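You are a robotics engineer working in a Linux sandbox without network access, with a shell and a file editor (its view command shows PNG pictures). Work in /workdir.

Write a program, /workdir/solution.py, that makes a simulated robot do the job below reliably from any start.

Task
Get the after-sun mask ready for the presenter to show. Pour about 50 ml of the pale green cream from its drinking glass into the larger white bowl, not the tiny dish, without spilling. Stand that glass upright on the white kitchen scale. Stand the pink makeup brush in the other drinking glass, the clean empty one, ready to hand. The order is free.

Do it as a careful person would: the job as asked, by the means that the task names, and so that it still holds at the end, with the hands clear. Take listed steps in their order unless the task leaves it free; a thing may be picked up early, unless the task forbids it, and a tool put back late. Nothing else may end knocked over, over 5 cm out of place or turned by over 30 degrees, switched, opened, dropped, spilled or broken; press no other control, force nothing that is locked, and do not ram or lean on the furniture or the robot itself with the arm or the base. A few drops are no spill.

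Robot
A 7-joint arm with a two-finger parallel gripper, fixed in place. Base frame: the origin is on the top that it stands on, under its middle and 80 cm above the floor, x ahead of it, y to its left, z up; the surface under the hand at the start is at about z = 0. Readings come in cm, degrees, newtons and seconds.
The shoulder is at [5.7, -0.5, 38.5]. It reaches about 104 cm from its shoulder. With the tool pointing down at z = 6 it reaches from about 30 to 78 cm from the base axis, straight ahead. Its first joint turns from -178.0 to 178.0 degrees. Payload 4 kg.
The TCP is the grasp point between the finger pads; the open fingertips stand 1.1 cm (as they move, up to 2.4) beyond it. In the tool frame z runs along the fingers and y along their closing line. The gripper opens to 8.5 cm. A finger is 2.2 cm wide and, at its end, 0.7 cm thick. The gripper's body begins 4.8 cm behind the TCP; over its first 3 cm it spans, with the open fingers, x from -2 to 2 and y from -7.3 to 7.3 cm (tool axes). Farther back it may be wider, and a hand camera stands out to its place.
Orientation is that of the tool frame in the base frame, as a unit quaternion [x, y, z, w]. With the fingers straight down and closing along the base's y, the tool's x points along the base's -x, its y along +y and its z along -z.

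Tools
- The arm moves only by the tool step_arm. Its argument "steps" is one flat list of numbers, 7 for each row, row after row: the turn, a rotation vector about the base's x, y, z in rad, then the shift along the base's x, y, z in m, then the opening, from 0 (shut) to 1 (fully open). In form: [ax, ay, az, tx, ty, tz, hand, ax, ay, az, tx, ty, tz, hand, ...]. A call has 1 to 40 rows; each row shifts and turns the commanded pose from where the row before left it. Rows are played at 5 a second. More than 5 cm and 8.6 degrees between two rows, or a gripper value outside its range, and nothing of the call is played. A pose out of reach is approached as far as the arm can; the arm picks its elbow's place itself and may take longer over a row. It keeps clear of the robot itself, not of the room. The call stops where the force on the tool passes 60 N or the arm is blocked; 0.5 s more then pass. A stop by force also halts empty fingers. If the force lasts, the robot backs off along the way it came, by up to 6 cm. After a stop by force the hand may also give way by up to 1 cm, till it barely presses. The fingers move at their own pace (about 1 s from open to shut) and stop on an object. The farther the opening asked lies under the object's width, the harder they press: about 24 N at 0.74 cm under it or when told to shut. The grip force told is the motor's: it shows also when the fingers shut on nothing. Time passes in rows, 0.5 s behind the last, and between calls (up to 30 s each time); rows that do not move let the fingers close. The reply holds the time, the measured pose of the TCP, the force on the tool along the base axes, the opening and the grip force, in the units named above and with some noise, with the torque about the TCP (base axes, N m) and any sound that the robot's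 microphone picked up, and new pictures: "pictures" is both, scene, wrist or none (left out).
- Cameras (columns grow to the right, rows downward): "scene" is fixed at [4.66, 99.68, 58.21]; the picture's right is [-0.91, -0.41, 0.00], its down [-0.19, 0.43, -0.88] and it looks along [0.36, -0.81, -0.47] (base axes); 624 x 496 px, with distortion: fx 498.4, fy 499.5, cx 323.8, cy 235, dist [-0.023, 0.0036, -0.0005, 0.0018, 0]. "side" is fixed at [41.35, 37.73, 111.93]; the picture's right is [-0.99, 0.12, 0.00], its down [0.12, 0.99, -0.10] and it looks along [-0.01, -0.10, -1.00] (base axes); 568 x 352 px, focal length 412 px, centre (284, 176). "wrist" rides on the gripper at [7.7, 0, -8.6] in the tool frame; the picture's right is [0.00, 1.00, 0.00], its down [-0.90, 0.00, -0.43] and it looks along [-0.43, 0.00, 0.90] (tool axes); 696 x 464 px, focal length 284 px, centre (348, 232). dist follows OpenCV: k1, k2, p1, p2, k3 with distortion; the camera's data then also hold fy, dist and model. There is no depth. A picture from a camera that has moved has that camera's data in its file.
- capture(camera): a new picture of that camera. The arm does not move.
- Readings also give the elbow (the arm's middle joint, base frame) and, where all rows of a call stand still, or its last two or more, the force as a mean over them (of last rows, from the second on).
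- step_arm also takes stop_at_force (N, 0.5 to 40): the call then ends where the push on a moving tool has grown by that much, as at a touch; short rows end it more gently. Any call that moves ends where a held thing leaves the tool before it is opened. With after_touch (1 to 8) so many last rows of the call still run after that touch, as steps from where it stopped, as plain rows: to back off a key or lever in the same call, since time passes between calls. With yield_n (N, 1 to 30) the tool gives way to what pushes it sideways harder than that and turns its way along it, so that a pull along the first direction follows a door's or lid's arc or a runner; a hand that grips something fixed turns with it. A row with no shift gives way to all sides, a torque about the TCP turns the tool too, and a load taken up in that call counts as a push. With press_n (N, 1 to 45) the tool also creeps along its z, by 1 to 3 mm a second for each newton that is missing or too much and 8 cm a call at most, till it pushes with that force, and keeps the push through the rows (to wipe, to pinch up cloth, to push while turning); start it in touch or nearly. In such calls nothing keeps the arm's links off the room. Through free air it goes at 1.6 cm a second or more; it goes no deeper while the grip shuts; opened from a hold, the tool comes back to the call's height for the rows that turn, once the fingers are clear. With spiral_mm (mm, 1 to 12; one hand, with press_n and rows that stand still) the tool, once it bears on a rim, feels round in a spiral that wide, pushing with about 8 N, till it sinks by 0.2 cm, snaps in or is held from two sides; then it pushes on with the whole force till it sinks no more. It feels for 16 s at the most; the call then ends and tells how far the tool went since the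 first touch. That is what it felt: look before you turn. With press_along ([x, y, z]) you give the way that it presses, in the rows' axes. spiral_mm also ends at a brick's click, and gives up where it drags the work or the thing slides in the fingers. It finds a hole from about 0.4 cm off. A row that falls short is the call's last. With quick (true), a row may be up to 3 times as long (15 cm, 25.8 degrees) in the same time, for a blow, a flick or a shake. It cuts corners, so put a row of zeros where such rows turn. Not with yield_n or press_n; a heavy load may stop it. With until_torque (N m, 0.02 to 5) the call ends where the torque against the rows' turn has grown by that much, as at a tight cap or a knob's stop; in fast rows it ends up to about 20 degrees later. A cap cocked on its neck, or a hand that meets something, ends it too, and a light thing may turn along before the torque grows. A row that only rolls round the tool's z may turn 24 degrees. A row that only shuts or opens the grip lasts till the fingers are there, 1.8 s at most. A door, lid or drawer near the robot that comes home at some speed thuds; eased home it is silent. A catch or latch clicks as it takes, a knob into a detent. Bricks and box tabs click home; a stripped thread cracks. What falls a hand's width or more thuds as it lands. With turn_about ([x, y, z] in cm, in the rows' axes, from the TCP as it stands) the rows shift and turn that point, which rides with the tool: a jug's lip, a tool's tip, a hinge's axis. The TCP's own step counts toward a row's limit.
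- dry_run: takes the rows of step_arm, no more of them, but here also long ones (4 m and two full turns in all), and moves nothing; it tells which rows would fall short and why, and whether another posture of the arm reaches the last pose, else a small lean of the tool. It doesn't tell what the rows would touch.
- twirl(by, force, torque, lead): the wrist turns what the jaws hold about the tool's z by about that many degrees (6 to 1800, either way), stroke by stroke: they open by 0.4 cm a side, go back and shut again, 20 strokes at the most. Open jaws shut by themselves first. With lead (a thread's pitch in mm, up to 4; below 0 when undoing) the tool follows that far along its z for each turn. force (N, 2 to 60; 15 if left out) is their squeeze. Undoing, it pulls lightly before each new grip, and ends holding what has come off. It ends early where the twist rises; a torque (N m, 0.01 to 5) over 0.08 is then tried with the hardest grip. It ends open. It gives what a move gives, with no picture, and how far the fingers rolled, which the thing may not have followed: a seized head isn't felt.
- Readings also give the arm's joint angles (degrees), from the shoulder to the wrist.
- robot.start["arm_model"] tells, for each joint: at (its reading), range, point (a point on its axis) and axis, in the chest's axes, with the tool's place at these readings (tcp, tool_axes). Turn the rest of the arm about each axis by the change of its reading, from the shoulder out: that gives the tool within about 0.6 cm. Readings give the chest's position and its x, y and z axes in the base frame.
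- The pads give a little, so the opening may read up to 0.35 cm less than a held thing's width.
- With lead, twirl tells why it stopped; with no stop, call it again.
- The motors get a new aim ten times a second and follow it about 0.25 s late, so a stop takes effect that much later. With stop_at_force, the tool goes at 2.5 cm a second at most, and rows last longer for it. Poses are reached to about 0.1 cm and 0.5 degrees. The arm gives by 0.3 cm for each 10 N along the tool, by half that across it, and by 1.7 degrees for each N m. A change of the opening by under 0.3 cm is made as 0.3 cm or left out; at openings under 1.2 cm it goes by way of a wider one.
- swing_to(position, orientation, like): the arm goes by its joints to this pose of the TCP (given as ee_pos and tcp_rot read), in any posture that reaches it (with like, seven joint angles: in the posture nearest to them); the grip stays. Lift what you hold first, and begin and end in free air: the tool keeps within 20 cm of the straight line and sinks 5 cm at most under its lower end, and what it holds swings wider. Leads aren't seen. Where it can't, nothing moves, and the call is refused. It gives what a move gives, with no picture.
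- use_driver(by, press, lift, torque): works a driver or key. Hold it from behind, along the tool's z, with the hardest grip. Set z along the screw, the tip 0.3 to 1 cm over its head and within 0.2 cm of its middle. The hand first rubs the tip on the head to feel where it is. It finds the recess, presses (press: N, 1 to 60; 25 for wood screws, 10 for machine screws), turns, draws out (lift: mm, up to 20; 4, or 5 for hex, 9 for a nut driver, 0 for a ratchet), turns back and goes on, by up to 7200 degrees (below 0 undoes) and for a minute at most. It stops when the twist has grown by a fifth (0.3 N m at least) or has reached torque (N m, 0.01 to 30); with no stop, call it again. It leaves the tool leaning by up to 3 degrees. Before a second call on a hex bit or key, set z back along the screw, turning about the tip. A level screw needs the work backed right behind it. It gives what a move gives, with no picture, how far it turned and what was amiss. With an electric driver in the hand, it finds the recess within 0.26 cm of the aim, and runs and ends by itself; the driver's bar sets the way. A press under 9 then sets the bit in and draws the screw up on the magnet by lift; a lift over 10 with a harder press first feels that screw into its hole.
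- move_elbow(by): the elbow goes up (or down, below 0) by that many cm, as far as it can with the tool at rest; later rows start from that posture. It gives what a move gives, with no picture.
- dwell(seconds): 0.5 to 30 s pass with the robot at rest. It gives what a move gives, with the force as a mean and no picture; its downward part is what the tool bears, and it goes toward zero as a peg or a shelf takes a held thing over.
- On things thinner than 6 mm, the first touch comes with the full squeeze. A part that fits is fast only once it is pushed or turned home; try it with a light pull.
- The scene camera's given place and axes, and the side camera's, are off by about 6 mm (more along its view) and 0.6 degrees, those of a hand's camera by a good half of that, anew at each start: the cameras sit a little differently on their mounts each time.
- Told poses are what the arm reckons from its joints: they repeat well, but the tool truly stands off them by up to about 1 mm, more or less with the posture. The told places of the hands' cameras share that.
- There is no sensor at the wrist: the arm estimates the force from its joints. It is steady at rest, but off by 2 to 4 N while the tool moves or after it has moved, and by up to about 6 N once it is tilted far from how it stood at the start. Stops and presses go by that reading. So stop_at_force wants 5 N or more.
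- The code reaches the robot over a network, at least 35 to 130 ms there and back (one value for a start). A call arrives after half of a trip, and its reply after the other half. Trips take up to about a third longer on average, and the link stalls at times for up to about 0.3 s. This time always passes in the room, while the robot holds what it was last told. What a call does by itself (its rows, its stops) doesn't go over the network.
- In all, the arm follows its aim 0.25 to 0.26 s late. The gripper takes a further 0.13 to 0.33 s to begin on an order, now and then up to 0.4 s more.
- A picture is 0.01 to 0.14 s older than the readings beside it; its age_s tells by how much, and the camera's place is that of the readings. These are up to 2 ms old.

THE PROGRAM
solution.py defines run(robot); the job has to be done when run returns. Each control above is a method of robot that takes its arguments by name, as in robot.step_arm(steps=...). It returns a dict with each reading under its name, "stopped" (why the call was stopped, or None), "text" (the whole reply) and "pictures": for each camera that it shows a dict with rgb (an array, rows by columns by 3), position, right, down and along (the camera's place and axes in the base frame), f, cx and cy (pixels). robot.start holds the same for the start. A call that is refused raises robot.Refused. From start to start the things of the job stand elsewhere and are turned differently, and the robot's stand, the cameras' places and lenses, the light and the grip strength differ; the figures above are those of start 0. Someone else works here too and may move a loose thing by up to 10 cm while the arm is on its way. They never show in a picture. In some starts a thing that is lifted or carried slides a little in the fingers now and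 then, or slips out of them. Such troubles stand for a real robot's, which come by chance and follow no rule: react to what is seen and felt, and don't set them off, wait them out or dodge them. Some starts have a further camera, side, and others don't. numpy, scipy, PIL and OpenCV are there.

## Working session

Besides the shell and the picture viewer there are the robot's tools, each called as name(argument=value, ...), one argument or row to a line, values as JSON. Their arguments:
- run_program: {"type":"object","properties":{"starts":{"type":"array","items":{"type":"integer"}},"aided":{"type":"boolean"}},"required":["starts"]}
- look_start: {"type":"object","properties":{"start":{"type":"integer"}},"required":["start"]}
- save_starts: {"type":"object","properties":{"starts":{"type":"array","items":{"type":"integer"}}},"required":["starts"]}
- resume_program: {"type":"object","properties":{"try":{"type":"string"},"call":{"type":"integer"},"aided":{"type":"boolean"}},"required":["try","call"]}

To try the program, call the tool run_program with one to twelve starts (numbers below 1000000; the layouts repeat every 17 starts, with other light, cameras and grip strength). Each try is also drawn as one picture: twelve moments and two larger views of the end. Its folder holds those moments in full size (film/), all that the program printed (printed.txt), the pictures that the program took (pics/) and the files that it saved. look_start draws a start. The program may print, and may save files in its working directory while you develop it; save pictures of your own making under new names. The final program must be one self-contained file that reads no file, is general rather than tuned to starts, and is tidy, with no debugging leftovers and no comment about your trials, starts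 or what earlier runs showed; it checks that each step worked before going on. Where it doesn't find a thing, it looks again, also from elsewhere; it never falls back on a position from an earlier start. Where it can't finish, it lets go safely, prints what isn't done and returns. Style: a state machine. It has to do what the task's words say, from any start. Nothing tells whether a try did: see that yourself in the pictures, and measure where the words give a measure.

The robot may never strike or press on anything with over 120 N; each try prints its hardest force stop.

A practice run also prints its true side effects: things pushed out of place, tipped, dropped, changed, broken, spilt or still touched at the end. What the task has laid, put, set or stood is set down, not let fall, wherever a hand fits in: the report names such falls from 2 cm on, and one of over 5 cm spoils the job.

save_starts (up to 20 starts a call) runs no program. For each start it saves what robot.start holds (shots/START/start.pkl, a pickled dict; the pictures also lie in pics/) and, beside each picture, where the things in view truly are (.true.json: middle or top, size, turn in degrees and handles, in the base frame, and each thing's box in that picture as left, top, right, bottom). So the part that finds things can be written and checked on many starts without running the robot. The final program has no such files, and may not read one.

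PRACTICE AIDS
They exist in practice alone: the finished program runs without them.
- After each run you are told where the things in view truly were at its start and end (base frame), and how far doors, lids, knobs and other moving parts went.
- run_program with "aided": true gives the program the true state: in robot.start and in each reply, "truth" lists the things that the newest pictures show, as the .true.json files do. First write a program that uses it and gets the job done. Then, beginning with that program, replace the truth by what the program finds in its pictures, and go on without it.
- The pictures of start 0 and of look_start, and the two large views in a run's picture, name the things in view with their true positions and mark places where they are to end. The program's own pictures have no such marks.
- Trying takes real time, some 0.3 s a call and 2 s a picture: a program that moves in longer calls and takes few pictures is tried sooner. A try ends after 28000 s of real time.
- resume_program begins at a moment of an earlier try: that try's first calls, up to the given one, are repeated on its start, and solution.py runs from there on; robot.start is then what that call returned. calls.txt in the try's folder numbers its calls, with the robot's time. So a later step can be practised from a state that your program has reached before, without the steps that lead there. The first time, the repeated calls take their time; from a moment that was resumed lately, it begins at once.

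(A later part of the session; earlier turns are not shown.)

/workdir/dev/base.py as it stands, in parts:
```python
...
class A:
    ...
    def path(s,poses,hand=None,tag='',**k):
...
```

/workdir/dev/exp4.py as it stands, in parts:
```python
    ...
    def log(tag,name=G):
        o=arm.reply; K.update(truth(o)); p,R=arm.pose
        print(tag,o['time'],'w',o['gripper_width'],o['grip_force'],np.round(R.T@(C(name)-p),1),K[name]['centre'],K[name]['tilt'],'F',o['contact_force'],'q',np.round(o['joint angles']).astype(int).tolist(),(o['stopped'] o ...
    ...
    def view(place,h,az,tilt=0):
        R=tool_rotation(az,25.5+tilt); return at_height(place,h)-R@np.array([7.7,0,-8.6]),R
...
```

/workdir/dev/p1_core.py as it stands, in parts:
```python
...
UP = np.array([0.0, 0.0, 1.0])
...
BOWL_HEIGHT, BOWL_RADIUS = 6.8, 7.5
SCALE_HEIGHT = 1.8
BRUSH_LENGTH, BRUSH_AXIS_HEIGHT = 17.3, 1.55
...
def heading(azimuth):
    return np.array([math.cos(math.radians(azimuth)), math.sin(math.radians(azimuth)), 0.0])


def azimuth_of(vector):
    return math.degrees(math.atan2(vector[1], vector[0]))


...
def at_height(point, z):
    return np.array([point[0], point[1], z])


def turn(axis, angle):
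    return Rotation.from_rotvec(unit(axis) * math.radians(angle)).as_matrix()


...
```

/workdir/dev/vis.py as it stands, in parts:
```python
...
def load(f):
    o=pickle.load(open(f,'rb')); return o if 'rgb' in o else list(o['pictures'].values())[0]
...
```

View /tmp/m.png

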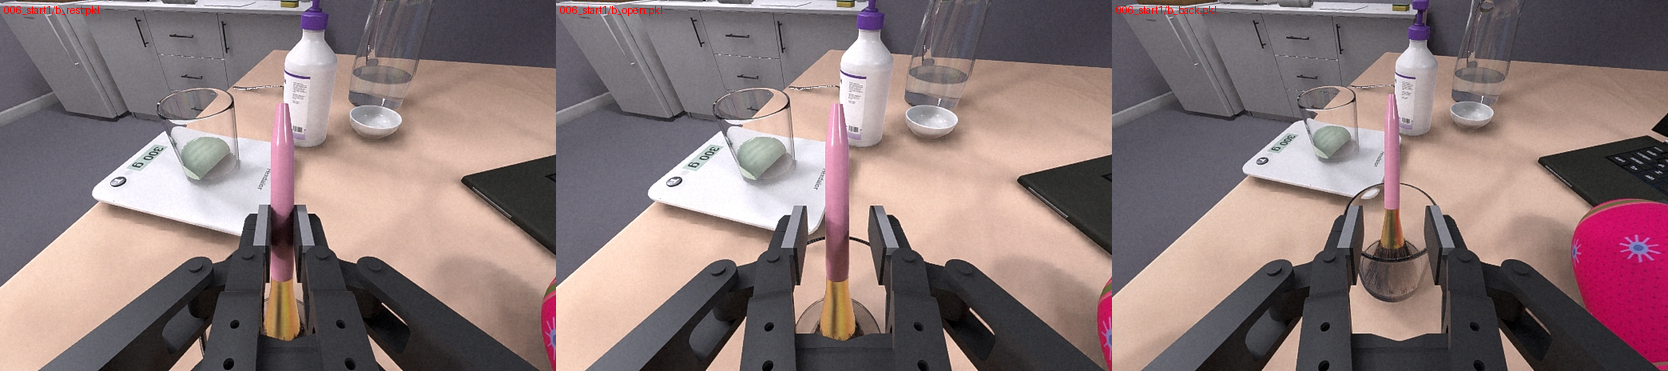

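```bash
cd /workdir
cat > dev/p2_vision.py <<'E'


# ---------------------------------------------------------------- seeing

RIM_RADIUS, RIM_HEIGHT = 3.8, 9.05      # of the dark line that a glass's rim shows
SCALE_HALF_SIZE = np.array([11.0, 8.5])  # the scale's x runs from its middle to its display
PAN_PLACE, DISPLAY_PLACE, BUTTON_PLACE = np.array([[-1.8, 0.0], [8.2, 0.0], [8.6, 5.5]])
HANDLE_LENGTH = 9.1
CIRCLE = np.array([heading(angle) for angle in range(0, 360, 9)])


class View:
    """A picture and its camera. The mount is a correction to the camera's told place and axes."""

    def __init__(self, picture, mount):
        self.picture, self.mount = picture, mount
        self.told_axes = np.array([picture[name] for name in ("right", "down", "along")], float)
        smooth = cv2.GaussianBlur(np.asarray(picture["rgb"], np.float32), (0, 0), 0.7)
        red, green, blue = channels = np.moveaxis(np.log(smooth + 8.0), 2, 0)
        self.light = channels.mean(axis=0)
        self.white = 2 * channels.min(axis=0) - channels.max(axis=0)
        self.magenta = red + blue - 2 * green
        self.warm = red - blue

    @property
    def position(self):
        return self.picture["position"] + self.mount[:3] @ self.told_axes

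    @property
    def axes(self):
        return Rotation.from_rotvec(self.mount[3:], degrees=True).as_matrix() @ self.told_axes

    @property
    def middle(self):
        return np.array([self.picture["cx"], self.picture["cy"]])

    def pixels(self, points):
        local = (points - self.position) @ self.axes.T
        return self.middle + self.picture["f"] * local[..., :2] / np.maximum(local[..., 2:], 1e-3)

    def rays(self, pixels):
        axes = self.axes
        return (pixels - self.middle) / self.picture["f"] @ axes[:2] + axes[2]

    def on_plane(self, pixels, origin, normal=UP):
        rays, position = self.rays(pixels), self.position
        return position + rays * ((origin - position) @ normal / (rays @ normal))[..., None]

    def sample(self, layer, points):
        """A layer's values where the points show; NaN outside the picture."""
        pixels = self.pixels(points)
        return ndimage.map_coordinates(layer, [pixels[..., 1], pixels[..., 0]], order=1, cval=np.nan)

    def contrast(self, layer, dark, *light):
        """By how much the layer is lower at the dark points than at all their light partners."""
        lightest = np.min([self.sample(layer, points) for points in light], axis=0)
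        return np.nan_to_num(lightest - self.sample(layer, dark))


def grid(middle, reach, step):
    """Level points round a middle, as rows by columns by 3."""
    offsets = np.arange(-reach, reach + step / 2, step)
    x, y = np.meshgrid(offsets, offsets, indexing="ij")
    return middle + np.stack([x, y, np.zeros_like(x)], axis=-1)


def disc(middle, radius):
    points = grid(middle, radius, radius / 6).reshape(-1, 3)
    return points[np.linalg.norm(points - middle, axis=1) <= radius]


def apart(a, b):
    return float(np.linalg.norm(np.asarray(a)[:2] - np.asarray(b)[:2]))


def share(values, test):
    """The share of the values in view that pass a test."""
    values = values[np.isfinite(values)]
    return float(test(values).mean()) if len(values) else 0.0


def cream_share(view, middle, radius):
    return share(view.sample(view.magenta, disc(middle, radius)), lambda magenta: magenta < -0.1)


def rim_contrast(view, middles, outward, radius=RIM_RADIUS):
    return view.contrast(view.light, *(middles + outward * (radius + out) for out in (0.0, -0.42, 0.42)))


def rim_score(view, middles, outward=CIRCLE):
    """How much of a dark rim shows round each of the middles, from 0 to 1."""
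    return np.clip(rim_contrast(view, middles[..., None, :], outward) / 0.15, 0.0, 1.0).mean(axis=-1)


def rim_pixels(view, middle, outward, reach):
    """The pixels of the dark line that runs within reach of a supposed rim."""
    offsets = np.arange(-reach, reach, 0.02)
    profiles = view.sample(view.light, middle + outward[:, None] * (RIM_RADIUS + np.arange(
        -reach - 0.6, reach + 0.6, 0.02))[:, None])
    profiles = ndimage.gaussian_filter1d(profiles, 4.0, axis=1, truncate=2.0)
    left, centre, right = (profiles[:, first:first + len(offsets)] for first in (12, 30, 48))
    depth = np.nan_to_num(np.where(np.minimum(left, right) > centre, (left + right) / 2 - centre, 0.0))
    points = middle + outward * (RIM_RADIUS + offsets[depth.argmax(axis=1)])[:, None]
    return view.pixels(points[depth.max(axis=1) > 0.05])


def rim_misfit(view, pixels, middle, normal=UP):
    return np.linalg.norm(view.on_plane(pixels, middle, normal) - middle, axis=-1) - RIM_RADIUS


def solve(residuals, guess):
    return optimize.least_squares(residuals, guess, loss="soft_l1").x


def find_rims(view, near, base, reach):
    """The middles of the rims of upright glasses within reach of a place, the clearest first."""
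    places = grid(at_height(near, base + RIM_HEIGHT), reach, 0.25)
    scores = rim_score(view, places, CIRCLE[::5])
    likely = scores > 0.35
    scores[likely] = rim_score(view, places[likely])
    peaks = (scores == ndimage.maximum_filter(scores, 17)) & (scores > 0.55)
    return list(places[peaks][np.argsort(-scores[peaks])])


class Eye:
    """The wrist camera. It corrects its mount so that its sightings of each standing glass agree."""

    def __init__(self, robot):
        self.robot = robot
        self.mount = np.zeros(6)
        self.rims, self.sightings = [], []

    def look(self):
        return View(self.robot.capture(camera="wrist")["pictures"]["wrist"], self.mount)

    def note(self, view, rim):
        """Add a sighting of a rim. Returns the rim's middle, which later sightings refine in place."""
        same = [k for k, known in enumerate(self.rims) if np.linalg.norm(known - rim) < self.doubt()]
        if not same:
            self.rims.append(np.array(rim))
        index = same[0] if same else len(self.rims) - 1
        self.sightings.append((view, rim_pixels(view, rim, CIRCLE, 0.35), index))
        self.adjust()
        return self.rims[index]

    def doubt(self):
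        return 2.0 if len(self.sightings) < 6 else 0.6

    def forget(self, place):
        """The glass at this place is gone from there: later sightings are not to be merged with its own."""
        for rim in self.rims:
            if apart(rim, place) < 1.0:
                rim += np.nan

    def adjust(self):
        def residuals(values):
            self.mount[:] = values[:6]
            for rim, place in zip(self.rims, values[6:].reshape(-1, 2)):
                rim[:2] = place
            return np.concatenate([self.mount / [0.35, 0.35, 0.8, 0.35, 0.35, 0.35]] + [
                rim_misfit(view, pixels, self.rims[index]) / 0.1 for view, pixels, index in self.sightings])
        residuals(solve(residuals, np.concatenate([self.mount] + [rim[:2] for rim in self.rims])))
E
cat > dev/t_common.py <<'E'
import pickle,glob,time,os,sys
for f in ('p1_core','p2_vision','p3_plan'): exec(open(f'/workdir/dev/{f}.py').read())
G='glass of mask cream'
def L(f):
    o=pickle.load(open(f,'rb')); K=dict(o.get('K',{})); K.update({t['name']:t for t in o.get('truth',[])}); o['K']=K; return o
def C(o,n): t=o['K'][n]; return np.array(t.get('centre',t.get('top')),float)
def apose(o): return np.array(o['arm']['ee_pos'],float),Rotation.from_quat(o['arm']['tcp_rot']).as_matrix()
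RUNS=sorted(glob.glob('/workdir/runs/00[67]_start*'))
np.set_printoptions(precision=2,suppress=True,linewidth=200)
E
cat > /tmp/t1.py <<'E'
exec(open('/workdir/dev/t_common.py').read())
for r in RUNS:
    eye=Eye(None); out=[]; os_=[L(f'{r}/s{k}.pkl') for k in range(3)]; K={}
    for o in os_: K.update(o['K'])
    g,t=np.array(K[G]['centre']),np.array(K['tumbler']['centre']); t0=time.time()
    for o in os_:
        v=View(o['pictures']['wrist'],eye.mount)
        for rim in find_rims(v,np.array([52,35,0]),0,45):
            tag='G' if apart(rim,g)<2 else 'T' if apart(rim,t)<2 else f'X{rim[:2]}'
            out.append(f"{tag}:{rim_score(v,rim):.2f}/{cream_share(v,at_height(rim,3),2):.1f}")
            if tag in 'GT': eye.note(v,rim)
        out.append('|')
    print(r[-8:],' '.join(out),round(time.time()-t0,1),'mount',eye.mount,[ (x-(g if apart(x,g)<2 else t))[:2] for x in eye.rims])
    for n in ('hover00','pre00_8','pre00_4.5','hover0','pre0'):
        if not os.path.exists(f'{r}/{n}.pkl'): continue
        o=L(f'{r}/{n}.pkl'); v=View(o['pictures']['wrist'],eye.mount); rs=find_rims(v,g,0,12)
        if not rs: print('   ',n,'NONE'); continue
        rim=eye.note(v,rs[0]); m=rim_misfit(v,eye.sightings[-1][1],rim)
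        print('   ',n,len(rs),f'{rim_score(v,rs[0]):.2f}',(rs[0]-g)[:2],(rim-g)[:2],eye.mount,len(m),m.mean().round(3),m.std().round(3))
E
python3 /tmp/t1.py
```

```text
6_start1 G:0.84/1.0 T:0.20/0.0 | G:0.99/1.0 T:0.49/0.0 | T:0.83/0.0 G:0.16/0.5 | 1.0 mount [-0.09  0.12  0.56 -0.04  0.07 -0.3 ] [array([0.31, 0.65]), array([0.1 , 0.23])]
    hover0 1 0.36 [0.  0.5] [0.27 0.14] [ 0.1   0.38  0.17 -0.05  0.18  0.25] 37 0.068 0.096
    pre0 1 0.65 [0.25 0.25] [0.3  0.12] [ 0.13  0.43  0.21 -0.1   0.17  0.32] 40 0.092 0.093
6_start2 G:0.89/1.0 T:0.13/0.0 | T:1.00/0.0 G:0.47/1.0 | T:0.96/0.0 G:0.82/1.0 | 0.8 mount [ 0.24 -0.52  0.36  0.53  0.7   0.13] [array([0.23, 0.4 ]), array([-0.13,  0.08])]
    hover0 1 0.75 [0.  0.5] [0.16 0.33] [ 0.39 -0.1   0.23  0.05  0.9   0.2 ] 40 0.057 0.085
    pre0 1 0.77 [0.25 0.25] [0.18 0.33] [ 0.34 -0.16  0.28  0.15  0.8   0.25] 37 0.061 0.098
6_start3 G:1.00/1.0 T:0.50/0.0 | G:0.95/1.0 | T:0.96/0.0 G:0.14/0.1 | 0.9 mount [-0.02 -0.12  0.58  0.47 -0.36 -0.82] [array([0.68, 0.84]), array([-0.38, -0.05])]
    hover0 1 0.17 [0. 1.] [0.37 0.21] [ 0.32  0.58 -0.23  0.06  0.02 -0.38] 40 0.074 0.078
    pre0 1 0.71 [0.25 0.25] [0.42 0.19] [ 0.41  0.66 -0.2  -0.03  0.08 -0.31] 40 0.094 0.086
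_start17 G:0.81/1.0 | G:0.85/0.6 | G:0.94/0.7 T:0.89/0.0 | 0.8 mount [ 0.27 -1.27  0.59  1.31  0.19  0.29] [array([ 0.33, -0.02]), array([-0.42,  0.05])]
    hover00 1 0.31 [-0.25  0.5 ] [0.04 0.03] [ 0.39 -0.31  0.24  0.22  0.51  0.11] 40 0.057 0.062
    pre00_8 1 0.51 [0.25 0.  ] [ 0.04 -0.  ] [ 0.22 -0.41  0.23  0.37  0.28  0.18] 35 0.001 0.164
    pre00_4.5 1 0.63 [0. 0.] [ 0.05 -0.01] [ 0.2  -0.36  0.26  0.3   0.23  0.2 ] 39 0.022 0.164
7_start4 T:0.80/0.0 G:0.11/1.0 | T:1.00/0.0 G:0.23/1.0 | T:0.97/0.0 G:0.25/1.0 | 0.9 mount [ 0.51 -0.4   0.34  0.62  0.34 -0.66] [array([ 0.02, -0.18]), array([0.12, 0.63])]
    hover00 1 0.27 [-0.25  0.5 ] [0.26 0.29] [ 1.03 -0.07  0.11  0.42  0.8   0.02] 40 0.042 0.055
    pre00_8 1 0.68 [0.5  0.25] [0.31 0.27] [ 0.9  -0.1   0.15  0.48  0.58  0.14] 40 0.037 0.068
    pre00_4.5 1 0.63 [0.5  0.25] [0.31 0.27] [ 0.84 -0.1   0.17  0.48  0.49  0.16] 40 0.01 0.073
7_start5 G:0.57/1.0 | T:0.95/0.0 G:0.59/1.0 | T:0.95/0.0 G:0.32/1.0 | 0.8 mount [-0.09 -0.12  1.57  0.1  -0.2  -0.51] [array([0.22, 0.31]), array([-0.28,  0.03])]
    hover00 1 0.46 [-0.25  0.5 ] [0.08 0.18] [ 0.11  0.23  1.27 -0.2   0.09 -0.44] 35 0.047 0.089
    pre00_8 1 0.72 [0.   0.25] [0.13 0.17] [ 0.08  0.35  1.36 -0.38  0.01 -0.35] 40 0.043 0.067
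    pre00_4.5 1 0.71 [0.25 0.25] [0.13 0.17] [ 0.07  0.34  1.37 -0.36 -0.01 -0.35] 40 -0.001 0.086
7_start6 G:0.98/1.0 T:0.66/0.0 | T:0.93/0.0 G:0.10/1.0 | T:0.99/0.0 G:0.63/0.6 | 0.9 mount [ 0.51  0.24  0.08 -0.03  0.   -0.31] [array([0.44, 0.63]), array([-0.15, -0.01])]
    hover00 1 0.48 [0.  0.5] [0.24 0.26] [ 0.61  0.4  -0.3   0.04  0.09 -0.1 ] 40 0.038 0.058
    pre00_8 1 0.78 [0.25 0.25] [0.21 0.27] [ 0.57  0.25 -0.31  0.22  0.07 -0.15] 37 0.014 0.077
    pre00_4.5 1 0.78 [0.25 0.25] [0.21 0.27] [ 0.56  0.25 -0.29  0.22  0.06 -0.15] 38 0.004 0.095
7_start7 T:0.87/0.0 G:0.11/1.0 | T:0.99/0.0 G:0.12/1.0 | G:0.94/1.0 T:0.66/0.0 | 0.8 mount [ 0.48 -0.05  0.75 -0.2   0.08 -0.47] [array([-0.15, -0.03]), array([0.42, 0.71])]
    hover00 1 0.95 [-0.25  0.5 ] [-0.15  0.46] [ 0.49 -0.04  0.76 -0.2   0.08 -0.42] 40 0.007 0.034
    pre00_8 1 0.73 [0.   0.25] [-0.01  0.43] [ 0.5  -0.26  0.6   0.21  0.   -0.08] 40 0.002 0.067
    pre00_4.5 1 0.39 [0.  0.5] [0.24 0.24] [ 0.62 -0.01  0.38  0.02  0.2  -0.12] 40 0.007 0.067
7_start8 T:0.93/0.0 G:0.22/1.0 | G:0.97/1.0 T:0.23/0.0 | G:0.90/1.0 T:0.92/0.0 | 0.9 mount [ 0.55 -0.03  0.34 -0.15  0.53 -0.29] [array([-0.1 ,  0.26]), array([0.03, 0.27])]
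    hover00 1 0.72 [0.   0.25] [0.  0.3] [ 0.42  0.05  0.42 -0.3   0.41 -0.45] 40 -0.0 0.158
    pre00_8 1 0.63 [0.25 0.25] [0.05 0.24] [ 0.22  0.03  0.47 -0.19  0.02 -0.18] 37 0.024 0.09
    pre00_4.5 1 0.86 [0.   0.25] [0.06 0.23] [ 0.19  0.04  0.5  -0.19 -0.06 -0.12] 40 0.013 0.088
```

```bash
cd /workdir; cat > /tmp/t2.py <<'E'
exec(open('/workdir/dev/t_common.py').read())
RIM_RADIUS=3.85
D=[]
for r in RUNS:
    eye=Eye(None); S=[]
    for n in ('s0','s1','s2','hover00','pre00_8','pre00_4.5','hover0','pre0','w0','w1','pre1','pre10_8','pre10_4.5'):
        if not os.path.exists(f'{r}/{n}.pkl'): continue
        o=L(f'{r}/{n}.pkl'); v=View(o['pictures']['wrist'],eye.mount); T={t['name']:t for t in o['truth']}
        for nm in (G,'tumbler'):
            if nm not in T or (nm=='tumbler' and n[0]!='s'): continue
            c=np.array(T[nm]['centre']); rs=find_rims(v,c,c[2]-4.6,2)
            if rs: S.append((v,rim_pixels(v,rs[0],CIRCLE,0.35),c,n))
    D.append((r,eye,S))
def res(x,verbose=False):
    out=[]
    for k,(r,eye,S) in enumerate(D):
        eye.mount[:]=x[2+6*k:8+6*k]; out.append(eye.mount/[.35,.35,.8,.35,.35,.35])
        for v,px,c,n in S:
            m=c+UP*(x[1]-4.6); e=np.linalg.norm(v.on_plane(px,m)-m,axis=1)-x[0]; out.append(e/0.1)
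        if verbose: print(r[-8:],eye.mount,' '.join(f'{n}:{e.mean()*.1:.2f}/{np.median(abs(e))*.1:.2f}' for (v,px,c,n),e in zip(S,out[-len(S):])))
    return np.concatenate(out)
x=solve(res,np.r_[3.85,9.05,np.zeros(6*len(D))]); print(x[:2]); res(x,True)
E
python3 /tmp/t2.py
```

```text
[3.87 9.07]
6_start1 [-0.22  0.3  -0.06  0.18 -0.1   0.04] s0:0.03/0.04 s0:0.02/0.04 s1:0.02/0.04 s1:-0.01/0.05 s2:-0.02/0.05 s2:-0.10/0.10 hover0:0.02/0.06 w0:0.00/0.03 w1:-0.00/0.07
6_start2 [-0.08  0.03 -0.26  0.2   0.36  0.28] s0:0.03/0.05 s0:0.03/0.04 s1:-0.01/0.07 s1:0.01/0.05 s2:-0.02/0.07 s2:0.00/0.05 hover0:0.02/0.05 pre0:0.06/0.06 w0:-0.06/0.06 w1:-0.06/0.06 pre1:0.08/0.07
6_start3 [-0.14  0.53 -0.49  0.41 -0.35 -0.59] s0:0.03/0.07 s0:0.10/0.15 s1:0.02/0.04 s2:-0.03/0.08 s2:0.04/0.06 hover0:0.02/0.04 pre0:0.06/0.07 w0:-0.02/0.05 w1:-0.04/0.04 pre1:-0.03/0.07
_start17 [ 0.16 -0.32  0.06  0.28  0.2   0.12] s0:0.00/0.04 s1:-0.01/0.06 s2:-0.01/0.04 s2:0.02/0.03 hover00:-0.00/0.04 pre00_8:-0.02/0.06 pre00_4.5:-0.05/0.07 w0:-0.05/0.04 w1:-0.04/0.04 pre10_8:0.07/0.06 pre10_4.5:0.09/0.06
7_start4 [ 0.22 -0.04 -0.21  0.69 -0.09  0.11] s0:0.03/0.06 s0:0.00/0.07 s1:-0.00/0.05 s1:-0.00/0.05 s2:-0.02/0.05 s2:-0.01/0.12 hover00:-0.01/0.07 pre00_8:0.02/0.06 pre00_4.5:0.01/0.06 w0:-0.06/0.05 w1:-0.05/0.07 pre10_8:0.04/0.05 pre10_4.5:0.03/0.07
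7_start5 [-0.15  0.21  0.9  -0.01 -0.28 -0.43] s1:-0.01/0.03 s1:0.01/0.04 s2:-0.01/0.03 s2:0.01/0.06 hover00:-0.03/0.03
7_start6 [ 0.22  0.45 -0.65  0.12 -0.18 -0.1 ] s0:0.03/0.06 s0:0.01/0.03 s1:0.03/0.05 s1:-0.00/0.05 s2:0.03/0.04 s2:-0.02/0.10 hover00:-0.00/0.03 pre00_8:-0.02/0.04 pre00_4.5:-0.02/0.05 w0:-0.05/0.06 w1:-0.06/0.05 pre10_8:0.05/0.07 pre10_4.5:0.05/0.09
7_start7 [ 0.24  0.1   0.02  0.06 -0.13 -0.06] s0:-0.00/0.06 s0:0.01/0.04 s1:0.01/0.06 s1:-0.01/0.05 s2:0.01/0.05 s2:-0.01/0.08 hover00:-0.00/0.05 pre00_8:0.02/0.05 pre00_4.5:0.01/0.05 w0:-0.06/0.09 w1:-0.07/0.07 pre10_8:-0.01/0.06 pre10_4.5:0.01/0.07
7_start8 [-0.03  0.2  -0.04 -0.08 -0.34 -0.02] s0:0.03/0.08 s0:0.03/0.04 s1:-0.02/0.07 s1:0.02/0.06 s2:-0.08/0.06 s2:-0.02/0.09 hover00:-0.05/0.06 pre00_8:0.00/0.04 pre00_4.5:-0.01/0.06 w0:-0.05/0.06 w1:-0.04/0.04
```

```bash
cd /workdir; python3 - <<'E'
s=open('dev/p2_vision.py').read()
s=s.replace("RIM_RADIUS, RIM_HEIGHT = 3.8, 9.05 ","RIM_RADIUS, RIM_HEIGHT = 3.87, 9.07")
s=s[:s.index("class Eye:")]
s+='''class Rim:
    """The rim of a standing glass, with the sightings (view, pixels) that show it at this place."""

    def __init__(self, middle):
        self.middle, self.sightings = np.array(middle, float), []

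    @property
    def base(self):
        return self.middle[2] - RIM_HEIGHT

    def has_cream(self):
        inside = at_height(self.middle, self.base + 3.0)
        return max(cream_share(view, inside, 2.0) for view, _ in self.sightings) > 0.3


class Eye:
    """The wrist camera. It corrects its mount so that the sightings of each standing glass agree."""

    def __init__(self, robot):
        self.robot = robot
        self.mount = np.zeros(6)
        self.rims = []

    def look(self):
        return View(self.robot.capture(camera="wrist")["pictures"]["wrist"], self.mount)

    def note(self, view, middle, known):
        """Book a sighting to the one of the known rims that stands there, or to a new one, and return it."""
        rim = next((rim for rim in known if np.linalg.norm(rim.middle - middle) < 1.6), None)
        if rim is None:
            rim = Rim(middle)
            self.rims.append(rim)
        rim.sightings.append((view, rim_pixels(view, middle, CIRCLE, 0.35)))
        return rim

    def adjust(self):
        def residuals(values):
            self.mount[:] = values[:6]
            for rim, place in zip(self.rims, values[6:].reshape(-1, 2)):
                rim.middle[:2] = place
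            return np.concatenate([self.mount / MOUNT_DOUBT] + [
                rim_misfit(view, pixels, rim.middle) / 0.12 for rim in self.rims for view, pixels in rim.sightings])
        residuals(solve(residuals, np.concatenate([self.mount] + [rim.middle[:2] for rim in self.rims])))


def fit_held_rim(view, pose, guess):
    """The middle and axis, in the tool frame, of the rim of the glass in the fingers; None if none shows."""
    position, rotation = pose

    def placed(shift, pivot, roll=0.0):
        turned = rotation @ Rotation.from_rotvec([roll, pivot, 0.0], degrees=True).as_matrix() @ guess.frame
        return position + (guess.rim + shift) @ rotation.T, turned

    shifts = grid(np.zeros(3), 3.0, 0.15).reshape(-1, 3)[:, [0, 2, 1]]
    best = (0.0, None)
    for pivot in range(-28, 29, 4):
        middles, turned = placed(shifts, pivot)
        scores = rim_score(view, middles, CIRCLE @ turned.T)
        if scores.max() > best[0]:
            best = (scores.max(), np.append(shifts[scores.argmax()], [pivot, 0.0]))
    if best[0] < 0.5:
        return None
    values = best[1]
    for reach in (0.3, 0.2):
        middle, turned = placed(values[:3], *values[3:])
        pixels = rim_pixels(view, middle, FINE_CIRCLE @ turned.T, reach)

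        def residuals(values):
            middle, turned = placed(values[:3], *values[3:])
            return np.append(rim_misfit(view, pixels, middle, turned[:, 2]) / 0.04, values[4] / 1.0)
        values = solve(residuals, values)
    return guess.rim + values[:3], turn(np.array([0.0, 1.0, 0.0]), values[3]) @ guess.axis


def whiter_inside(view, inner, outer):
    """How clearly the inner points are whiter than their outer partners, from 0 to 1."""
    return np.clip(view.contrast(view.white, outer, inner) / 0.2, -1.0, 1.0).mean(axis=-1)


def find_bowl(view, near, reach):
    """The clearness and the middle of the best match for the white bowl within reach of a place."""
    middle = at_height(near, BOWL_HEIGHT)
    for span, step, margin in ((reach, 0.6, 0.55), (0.8, 0.1, 0.25)):
        places = grid(middle, span, step).reshape(-1, 1, 3)
        scores = whiter_inside(view, places + CIRCLE * (BOWL_RADIUS - margin), places + CIRCLE * (BOWL_RADIUS + margin))
        middle = places[scores.argmax(), 0]
    wall = view.sample(view.warm, middle + CIRCLE * (BOWL_RADIUS - 1.0))
    return scores.max() * share(wall, lambda warm: abs(warm) < 0.22), middle


class Scale:
    """Where the kitchen scale stands."""

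    def __init__(self, middle, azimuth):
        self.middle, self.azimuth = middle, azimuth

    def points(self, local):
        return self.middle + np.asarray(local) @ [heading(self.azimuth), heading(self.azimuth + 90)]

    @property
    def pan(self):
        return self.points(PAN_PLACE)


def scale_score(view, middles, azimuth, margin):
    """How well a white slab with a dark button shows round each of the middles."""
    spread = np.linspace(-0.75, 0.75, 7)
    edge = np.array([point for side in (-1, 1) for along in spread for point in ((side, along), (along, side))])
    outward = np.trunc(edge)
    scale = Scale(middles[:, None], azimuth)
    outline = whiter_inside(view, *(scale.points(edge * SCALE_HALF_SIZE + outward * out) for out in (-margin, margin)))
    ring = CIRCLE[::5, :2]
    button = whiter_inside(view, scale.points(BUTTON_PLACE + 1.5 * ring), scale.points(BUTTON_PLACE + 0.6 * ring))
    return 0.7 * outline + 0.3 * button


def find_scale(view, near, reach):
    """The clearness and the place of the best match for the scale within reach of a place."""
    places = grid(at_height(near, SCALE_HEIGHT), reach, 1.0).reshape(-1, 3)
    places = places[abs(view.sample(view.warm, places)) < 0.3] if reach > 20 else places
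    score, scale = 0.0, Scale(at_height(near, SCALE_HEIGHT), 0.0)
    for turns, margin in ((range(0, 360, 10), 1.0), (range(-8, 9, 2), 0.7)):
        if len(places):
            azimuths = [scale.azimuth + angle for angle in turns]
            scores = np.array([scale_score(view, places, azimuth, margin) for azimuth in azimuths])
            way, place = np.unravel_index(scores.argmax(), scores.shape)
            score, scale = scores.max(), Scale(places[place], azimuths[way])
            places = grid(scale.middle, 1.2, 0.2).reshape(-1, 3)
    return score, scale


def pink(view):
    """Where the picture has the colour of the brush's handle."""
    return (view.magenta > 0.22) & (view.magenta < 1.2) & (view.warm > 0.02) & (view.light > 4.2)


def pink_patches(view):
    """The pixels (column, row) of each patch of the handle's colour."""
    labels, _ = ndimage.label(ndimage.binary_closing(ndimage.binary_opening(pink(view)), iterations=2))
    patches = ndimage.value_indices(labels, ignore_value=0).values()
    return [np.column_stack([columns, rows]) for rows, columns in patches if len(rows) > 60]


def find_brush(view, near, reach):
    """The end of the handle and the azimuth toward the bristles of a lying brush; None if none shows."""
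    best = (0.5, None)
    for pixels in pink_patches(view):
        points = view.on_plane(pixels, BRUSH_AXIS_HEIGHT * UP)
        middle = points.mean(axis=0)
        along = np.linalg.svd(points - middle, full_matrices=False)[2][0]
        across = np.cross(UP, along)
        length, width = (np.ptp(np.percentile(points @ way, [0.5, 99.5])) for way in (along, across))
        if apart(middle, near) > reach or not (6.0 < length < 11.0 and 0.6 < width < 2.2):
            continue
        for way in (along, -along):
            collar = middle + way * np.percentile((points - middle) @ way, 99.0)
            ferrule, bristles = (collar + np.linspace(*span, 8)[:, None] * way for span in ((0.5, 2.8), (4.0, 6.5)))
            gold = share(view.sample(view.warm, ferrule), lambda warm: warm > 0.55)
            dark = share(view.sample(view.light, bristles) - np.median(view.sample(view.light, points)),
                         lambda light: light < -0.5)
            if gold + dark > best[0]:
                best = (gold + dark, (collar - HANDLE_LENGTH * way, azimuth_of(way)))
    return best[1]
'''
s=s.replace("CIRCLE = np.array([heading(angle) for angle in range(0, 360, 9)])","MOUNT_DOUBT = np.array([0.3, 0.3, 0.6, 0.3, 0.3, 0.3])\nFINE_CIRCLE = np.array([heading(angle) for angle in range(0, 360, 3)])\nCIRCLE = FINE_CIRCLE[::3]")
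open('dev/p2_vision.py','w').write(s)
E
cat >> dev/t_common.py <<'E'
def calibrated(r,verbose=False):
    eye=Eye(None); views=[]
    for k in range(3):
        v=View(L(f'{r}/s{k}.pkl')['pictures']['wrist'],eye.mount); views.append(v)
        for m in find_rims(v,np.array([52,35,0]),0,45): eye.note(v,m,eye.rims)
    eye.adjust(); g=next(x for x in eye.rims if x.has_cream()); out=[]
    for n in ('hover00','pre00_8','pre00_4.5','hover0','pre0'):
        if not os.path.exists(f'{r}/{n}.pkl'): continue
        o=L(f'{r}/{n}.pkl'); v=View(o['pictures']['wrist'],eye.mount); rs=find_rims(v,g.middle,0,12)
        if rs: g=eye.note(v,rs[0],[g]); eye.adjust()
        e=g.middle-C(o,G); y=apose(o)[1][:,1]; out.append(f'{n}:{len(rs)} {e@y:.2f},{e@np.cross(y,UP):.2f}')
    if verbose: print(r[-8:],len(eye.rims),out,eye.mount)
    return eye,views
E
cat > /tmp/t3.py <<'E'
exec(open('/workdir/dev/t_common.py').read())
for r in RUNS:
    eye,views=calibrated(r,True); K={}
    for k in range(3): K.update(L(f'{r}/s{k}.pkl')['K'])
    o={'K':K}; near=np.array([52,35,0]); t0=time.time(); out=[]
    for v in views: s,b=find_bowl(v,near,45); out.append(f'{s:.2f}{(b-C(o,"mixing bowl"))[:2].round(1)}')
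    t1=time.time(); out.append('S')
    for v in views: s,b=find_scale(v,near,45); out.append(f'{s:.2f}{(b.pan-C(o,"kitchen scale pan"))[:2].round(1)}{b.azimuth}')
    t2=time.time(); out.append('B')
    for v in views:
        b=find_brush(v,near,60); out.append('None' if b is None else f'{(b[0]+8.65*heading(b[1])-C(o,"makeup brush"))[:2].round(1)}{(b[1]-K["makeup brush"]["yaw"]+90)%180-90:.0f}')
    print('    ',*out,round(t1-t0,1),round(t2-t1,1))
E
python3 /tmp/t3.py
```

```text
6_start1 2 ['hover0:1 0.06,-0.04', 'pre0:1 0.19,-0.01'] [-0.02  0.42  0.03 -0.06  0.06  0.18]
     0.65[-0.1  0. ] 0.97[0.  0.2] 1.00[-0.2  0. ] S 1.00[-0.1 -0.5]134.0 1.00[ 0.  -0.3]132.0 0.90[ 0.1 -0.5]134.0 B [-0.3  0.4]2 [-0.4  0.3]-0 [-0.4  0.3]-0 0.5 3.9
6_start2 2 ['hover0:1 0.08,-0.14', 'pre0:1 0.14,-0.12'] [ 0.15 -0.1  -0.09  0.24  0.65  0.3 ]
     0.85[0.  0.2] 1.00[0.1 0.3] 1.00[-0.3  0.2] S 0.99[ 0.4 -0.4]134.0 0.85[-0.  0.]136.0 0.60[ 24.5 -45.5]118.0 B [ 0.5 -0.4]-0 [ 0.3 -0.3]1 [ 0.2 -0.2]1 0.4 3.2
6_start3 2 ['hover0:1 0.27,-0.00', 'pre0:1 0.27,0.02'] [ 0.22  0.68 -0.38  0.09 -0.09 -0.24]
     0.90[0.  0.1] 1.00[-0.3  0.1] 1.00[-0.2  0. ] S 1.00[-0.1 -0.3]134.0 0.60[ 16.9 -58.2]82.0 0.58[ 26.9 -38.4]214.0 B [-0.3  0.5]0 [-0.4  0.3]-1 [-0.5  0.4]-1 0.4 3.0
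_start17 2 ['hover00:1 -0.04,0.03', 'pre00_8:1 -0.03,0.03', 'pre00_4.5:1 0.00,0.04'] [ 0.12 -0.39  0.03  0.4   0.14  0.25]
     0.80[ 0.2 -0.2] 0.99[-0.1 -0.1] 1.00[-0.2  0. ] S 0.98[-0.2 -0.2]132.0 0.99[-0.1 -0.2]134.0 0.81[-0.2 -0.4]132.0 B [ 0.5 -0.4]-2 [ 0.1 -0.4]4 [ 20.8 -30.6]7 0.5 3.4
7_start4 2 ['hover00:1 0.13,0.06', 'pre00_8:1 0.17,0.08', 'pre00_4.5:1 0.17,0.08'] [ 0.56  0.1  -0.22  0.45  0.19  0.3 ]
     1.00[ 0.5 -0.1] 1.00[ 0.  -0.3] 1.00[-0.1 -0.1] S 0.99[ 0.4 -0.4]134.0 0.82[-0.3 -0.4]132.0 0.57[ 26.6 -47.3]120.0 B [0.1 0.3]1 [0.2 0.3]-1 [0.2 0.3]0 0.5 2.3
7_start5 2 ['hover00:1 0.02,-0.12', 'pre00_8:1 0.05,-0.09', 'pre00_4.5:1 0.05,-0.09'] [-0.06  0.33  1.15 -0.25 -0.08 -0.43]
     0.84[0.2 0.1] 0.71[-0.3  0. ] 1.00[-0.3  0. ] S 0.93[0.1 0.3]136.0 0.87[-0.3 -0.5]134.0 0.56[ 34.2 -36.6]130.0 B [-0.3  0.4]0 [-0.5  0.4]-1 [-0.4  0.3]-1 0.5 1.9
7_start6 2 ['hover00:1 0.10,-0.06', 'pre00_8:1 0.09,-0.08', 'pre00_4.5:1 0.11,-0.09'] [ 0.37  0.36 -0.54  0.16 -0.06 -0.2 ]
     0.86[0.4 0. ] 1.00[ 0.  -0.1] 1.00[-0.1  0. ] S 1.00[-0.1 -0.3]134.0 0.99[0.1 0.1]136.0 0.93[ 0.1 -0.5]134.0 B [-0.1  0.4]1 [-0.2  0.3]-0 [-0.2  0.3]-0 0.5 3.6
7_start7 2 ['hover00:1 0.05,0.06', 'pre00_8:1 0.05,0.06', 'pre00_4.5:1 0.05,0.05'] [ 0.41  0.16  0.04 -0.02  0.   -0.01]
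     1.00[-0.1  0. ] 1.00[-0.1 -0.1] 1.00[-0.1 -0.1] S 1.00[ 0.  -0.6]132.0 1.00[-0.2 -0.4]132.0 0.55[ 30.8 -44.9]118.0 B [ 19.3 -31.8]-13 [-0.4  0. ]-1 [-0.4 -0. ]-1 0.4 2.5
7_start8 2 ['hover00:1 -0.05,-0.10', 'pre00_8:1 0.03,-0.10', 'pre00_4.5:1 -0.01,-0.09'] [ 0.08  0.13  0.12 -0.1  -0.2   0.06]
     0.85[ 0.  -0.2] 1.00[-0.1 -0.1] 1.00[-0.2  0.1] S 1.00[ 0.2 -0.4]134.0 0.88[-0.2  0. ]136.0 0.66[-41.5 -51.2]352.0 B [ 0.3 -0.5]-0 [ 0.1 -0.3]1 [ 0.1 -0.1]0 0.5 3.5
```

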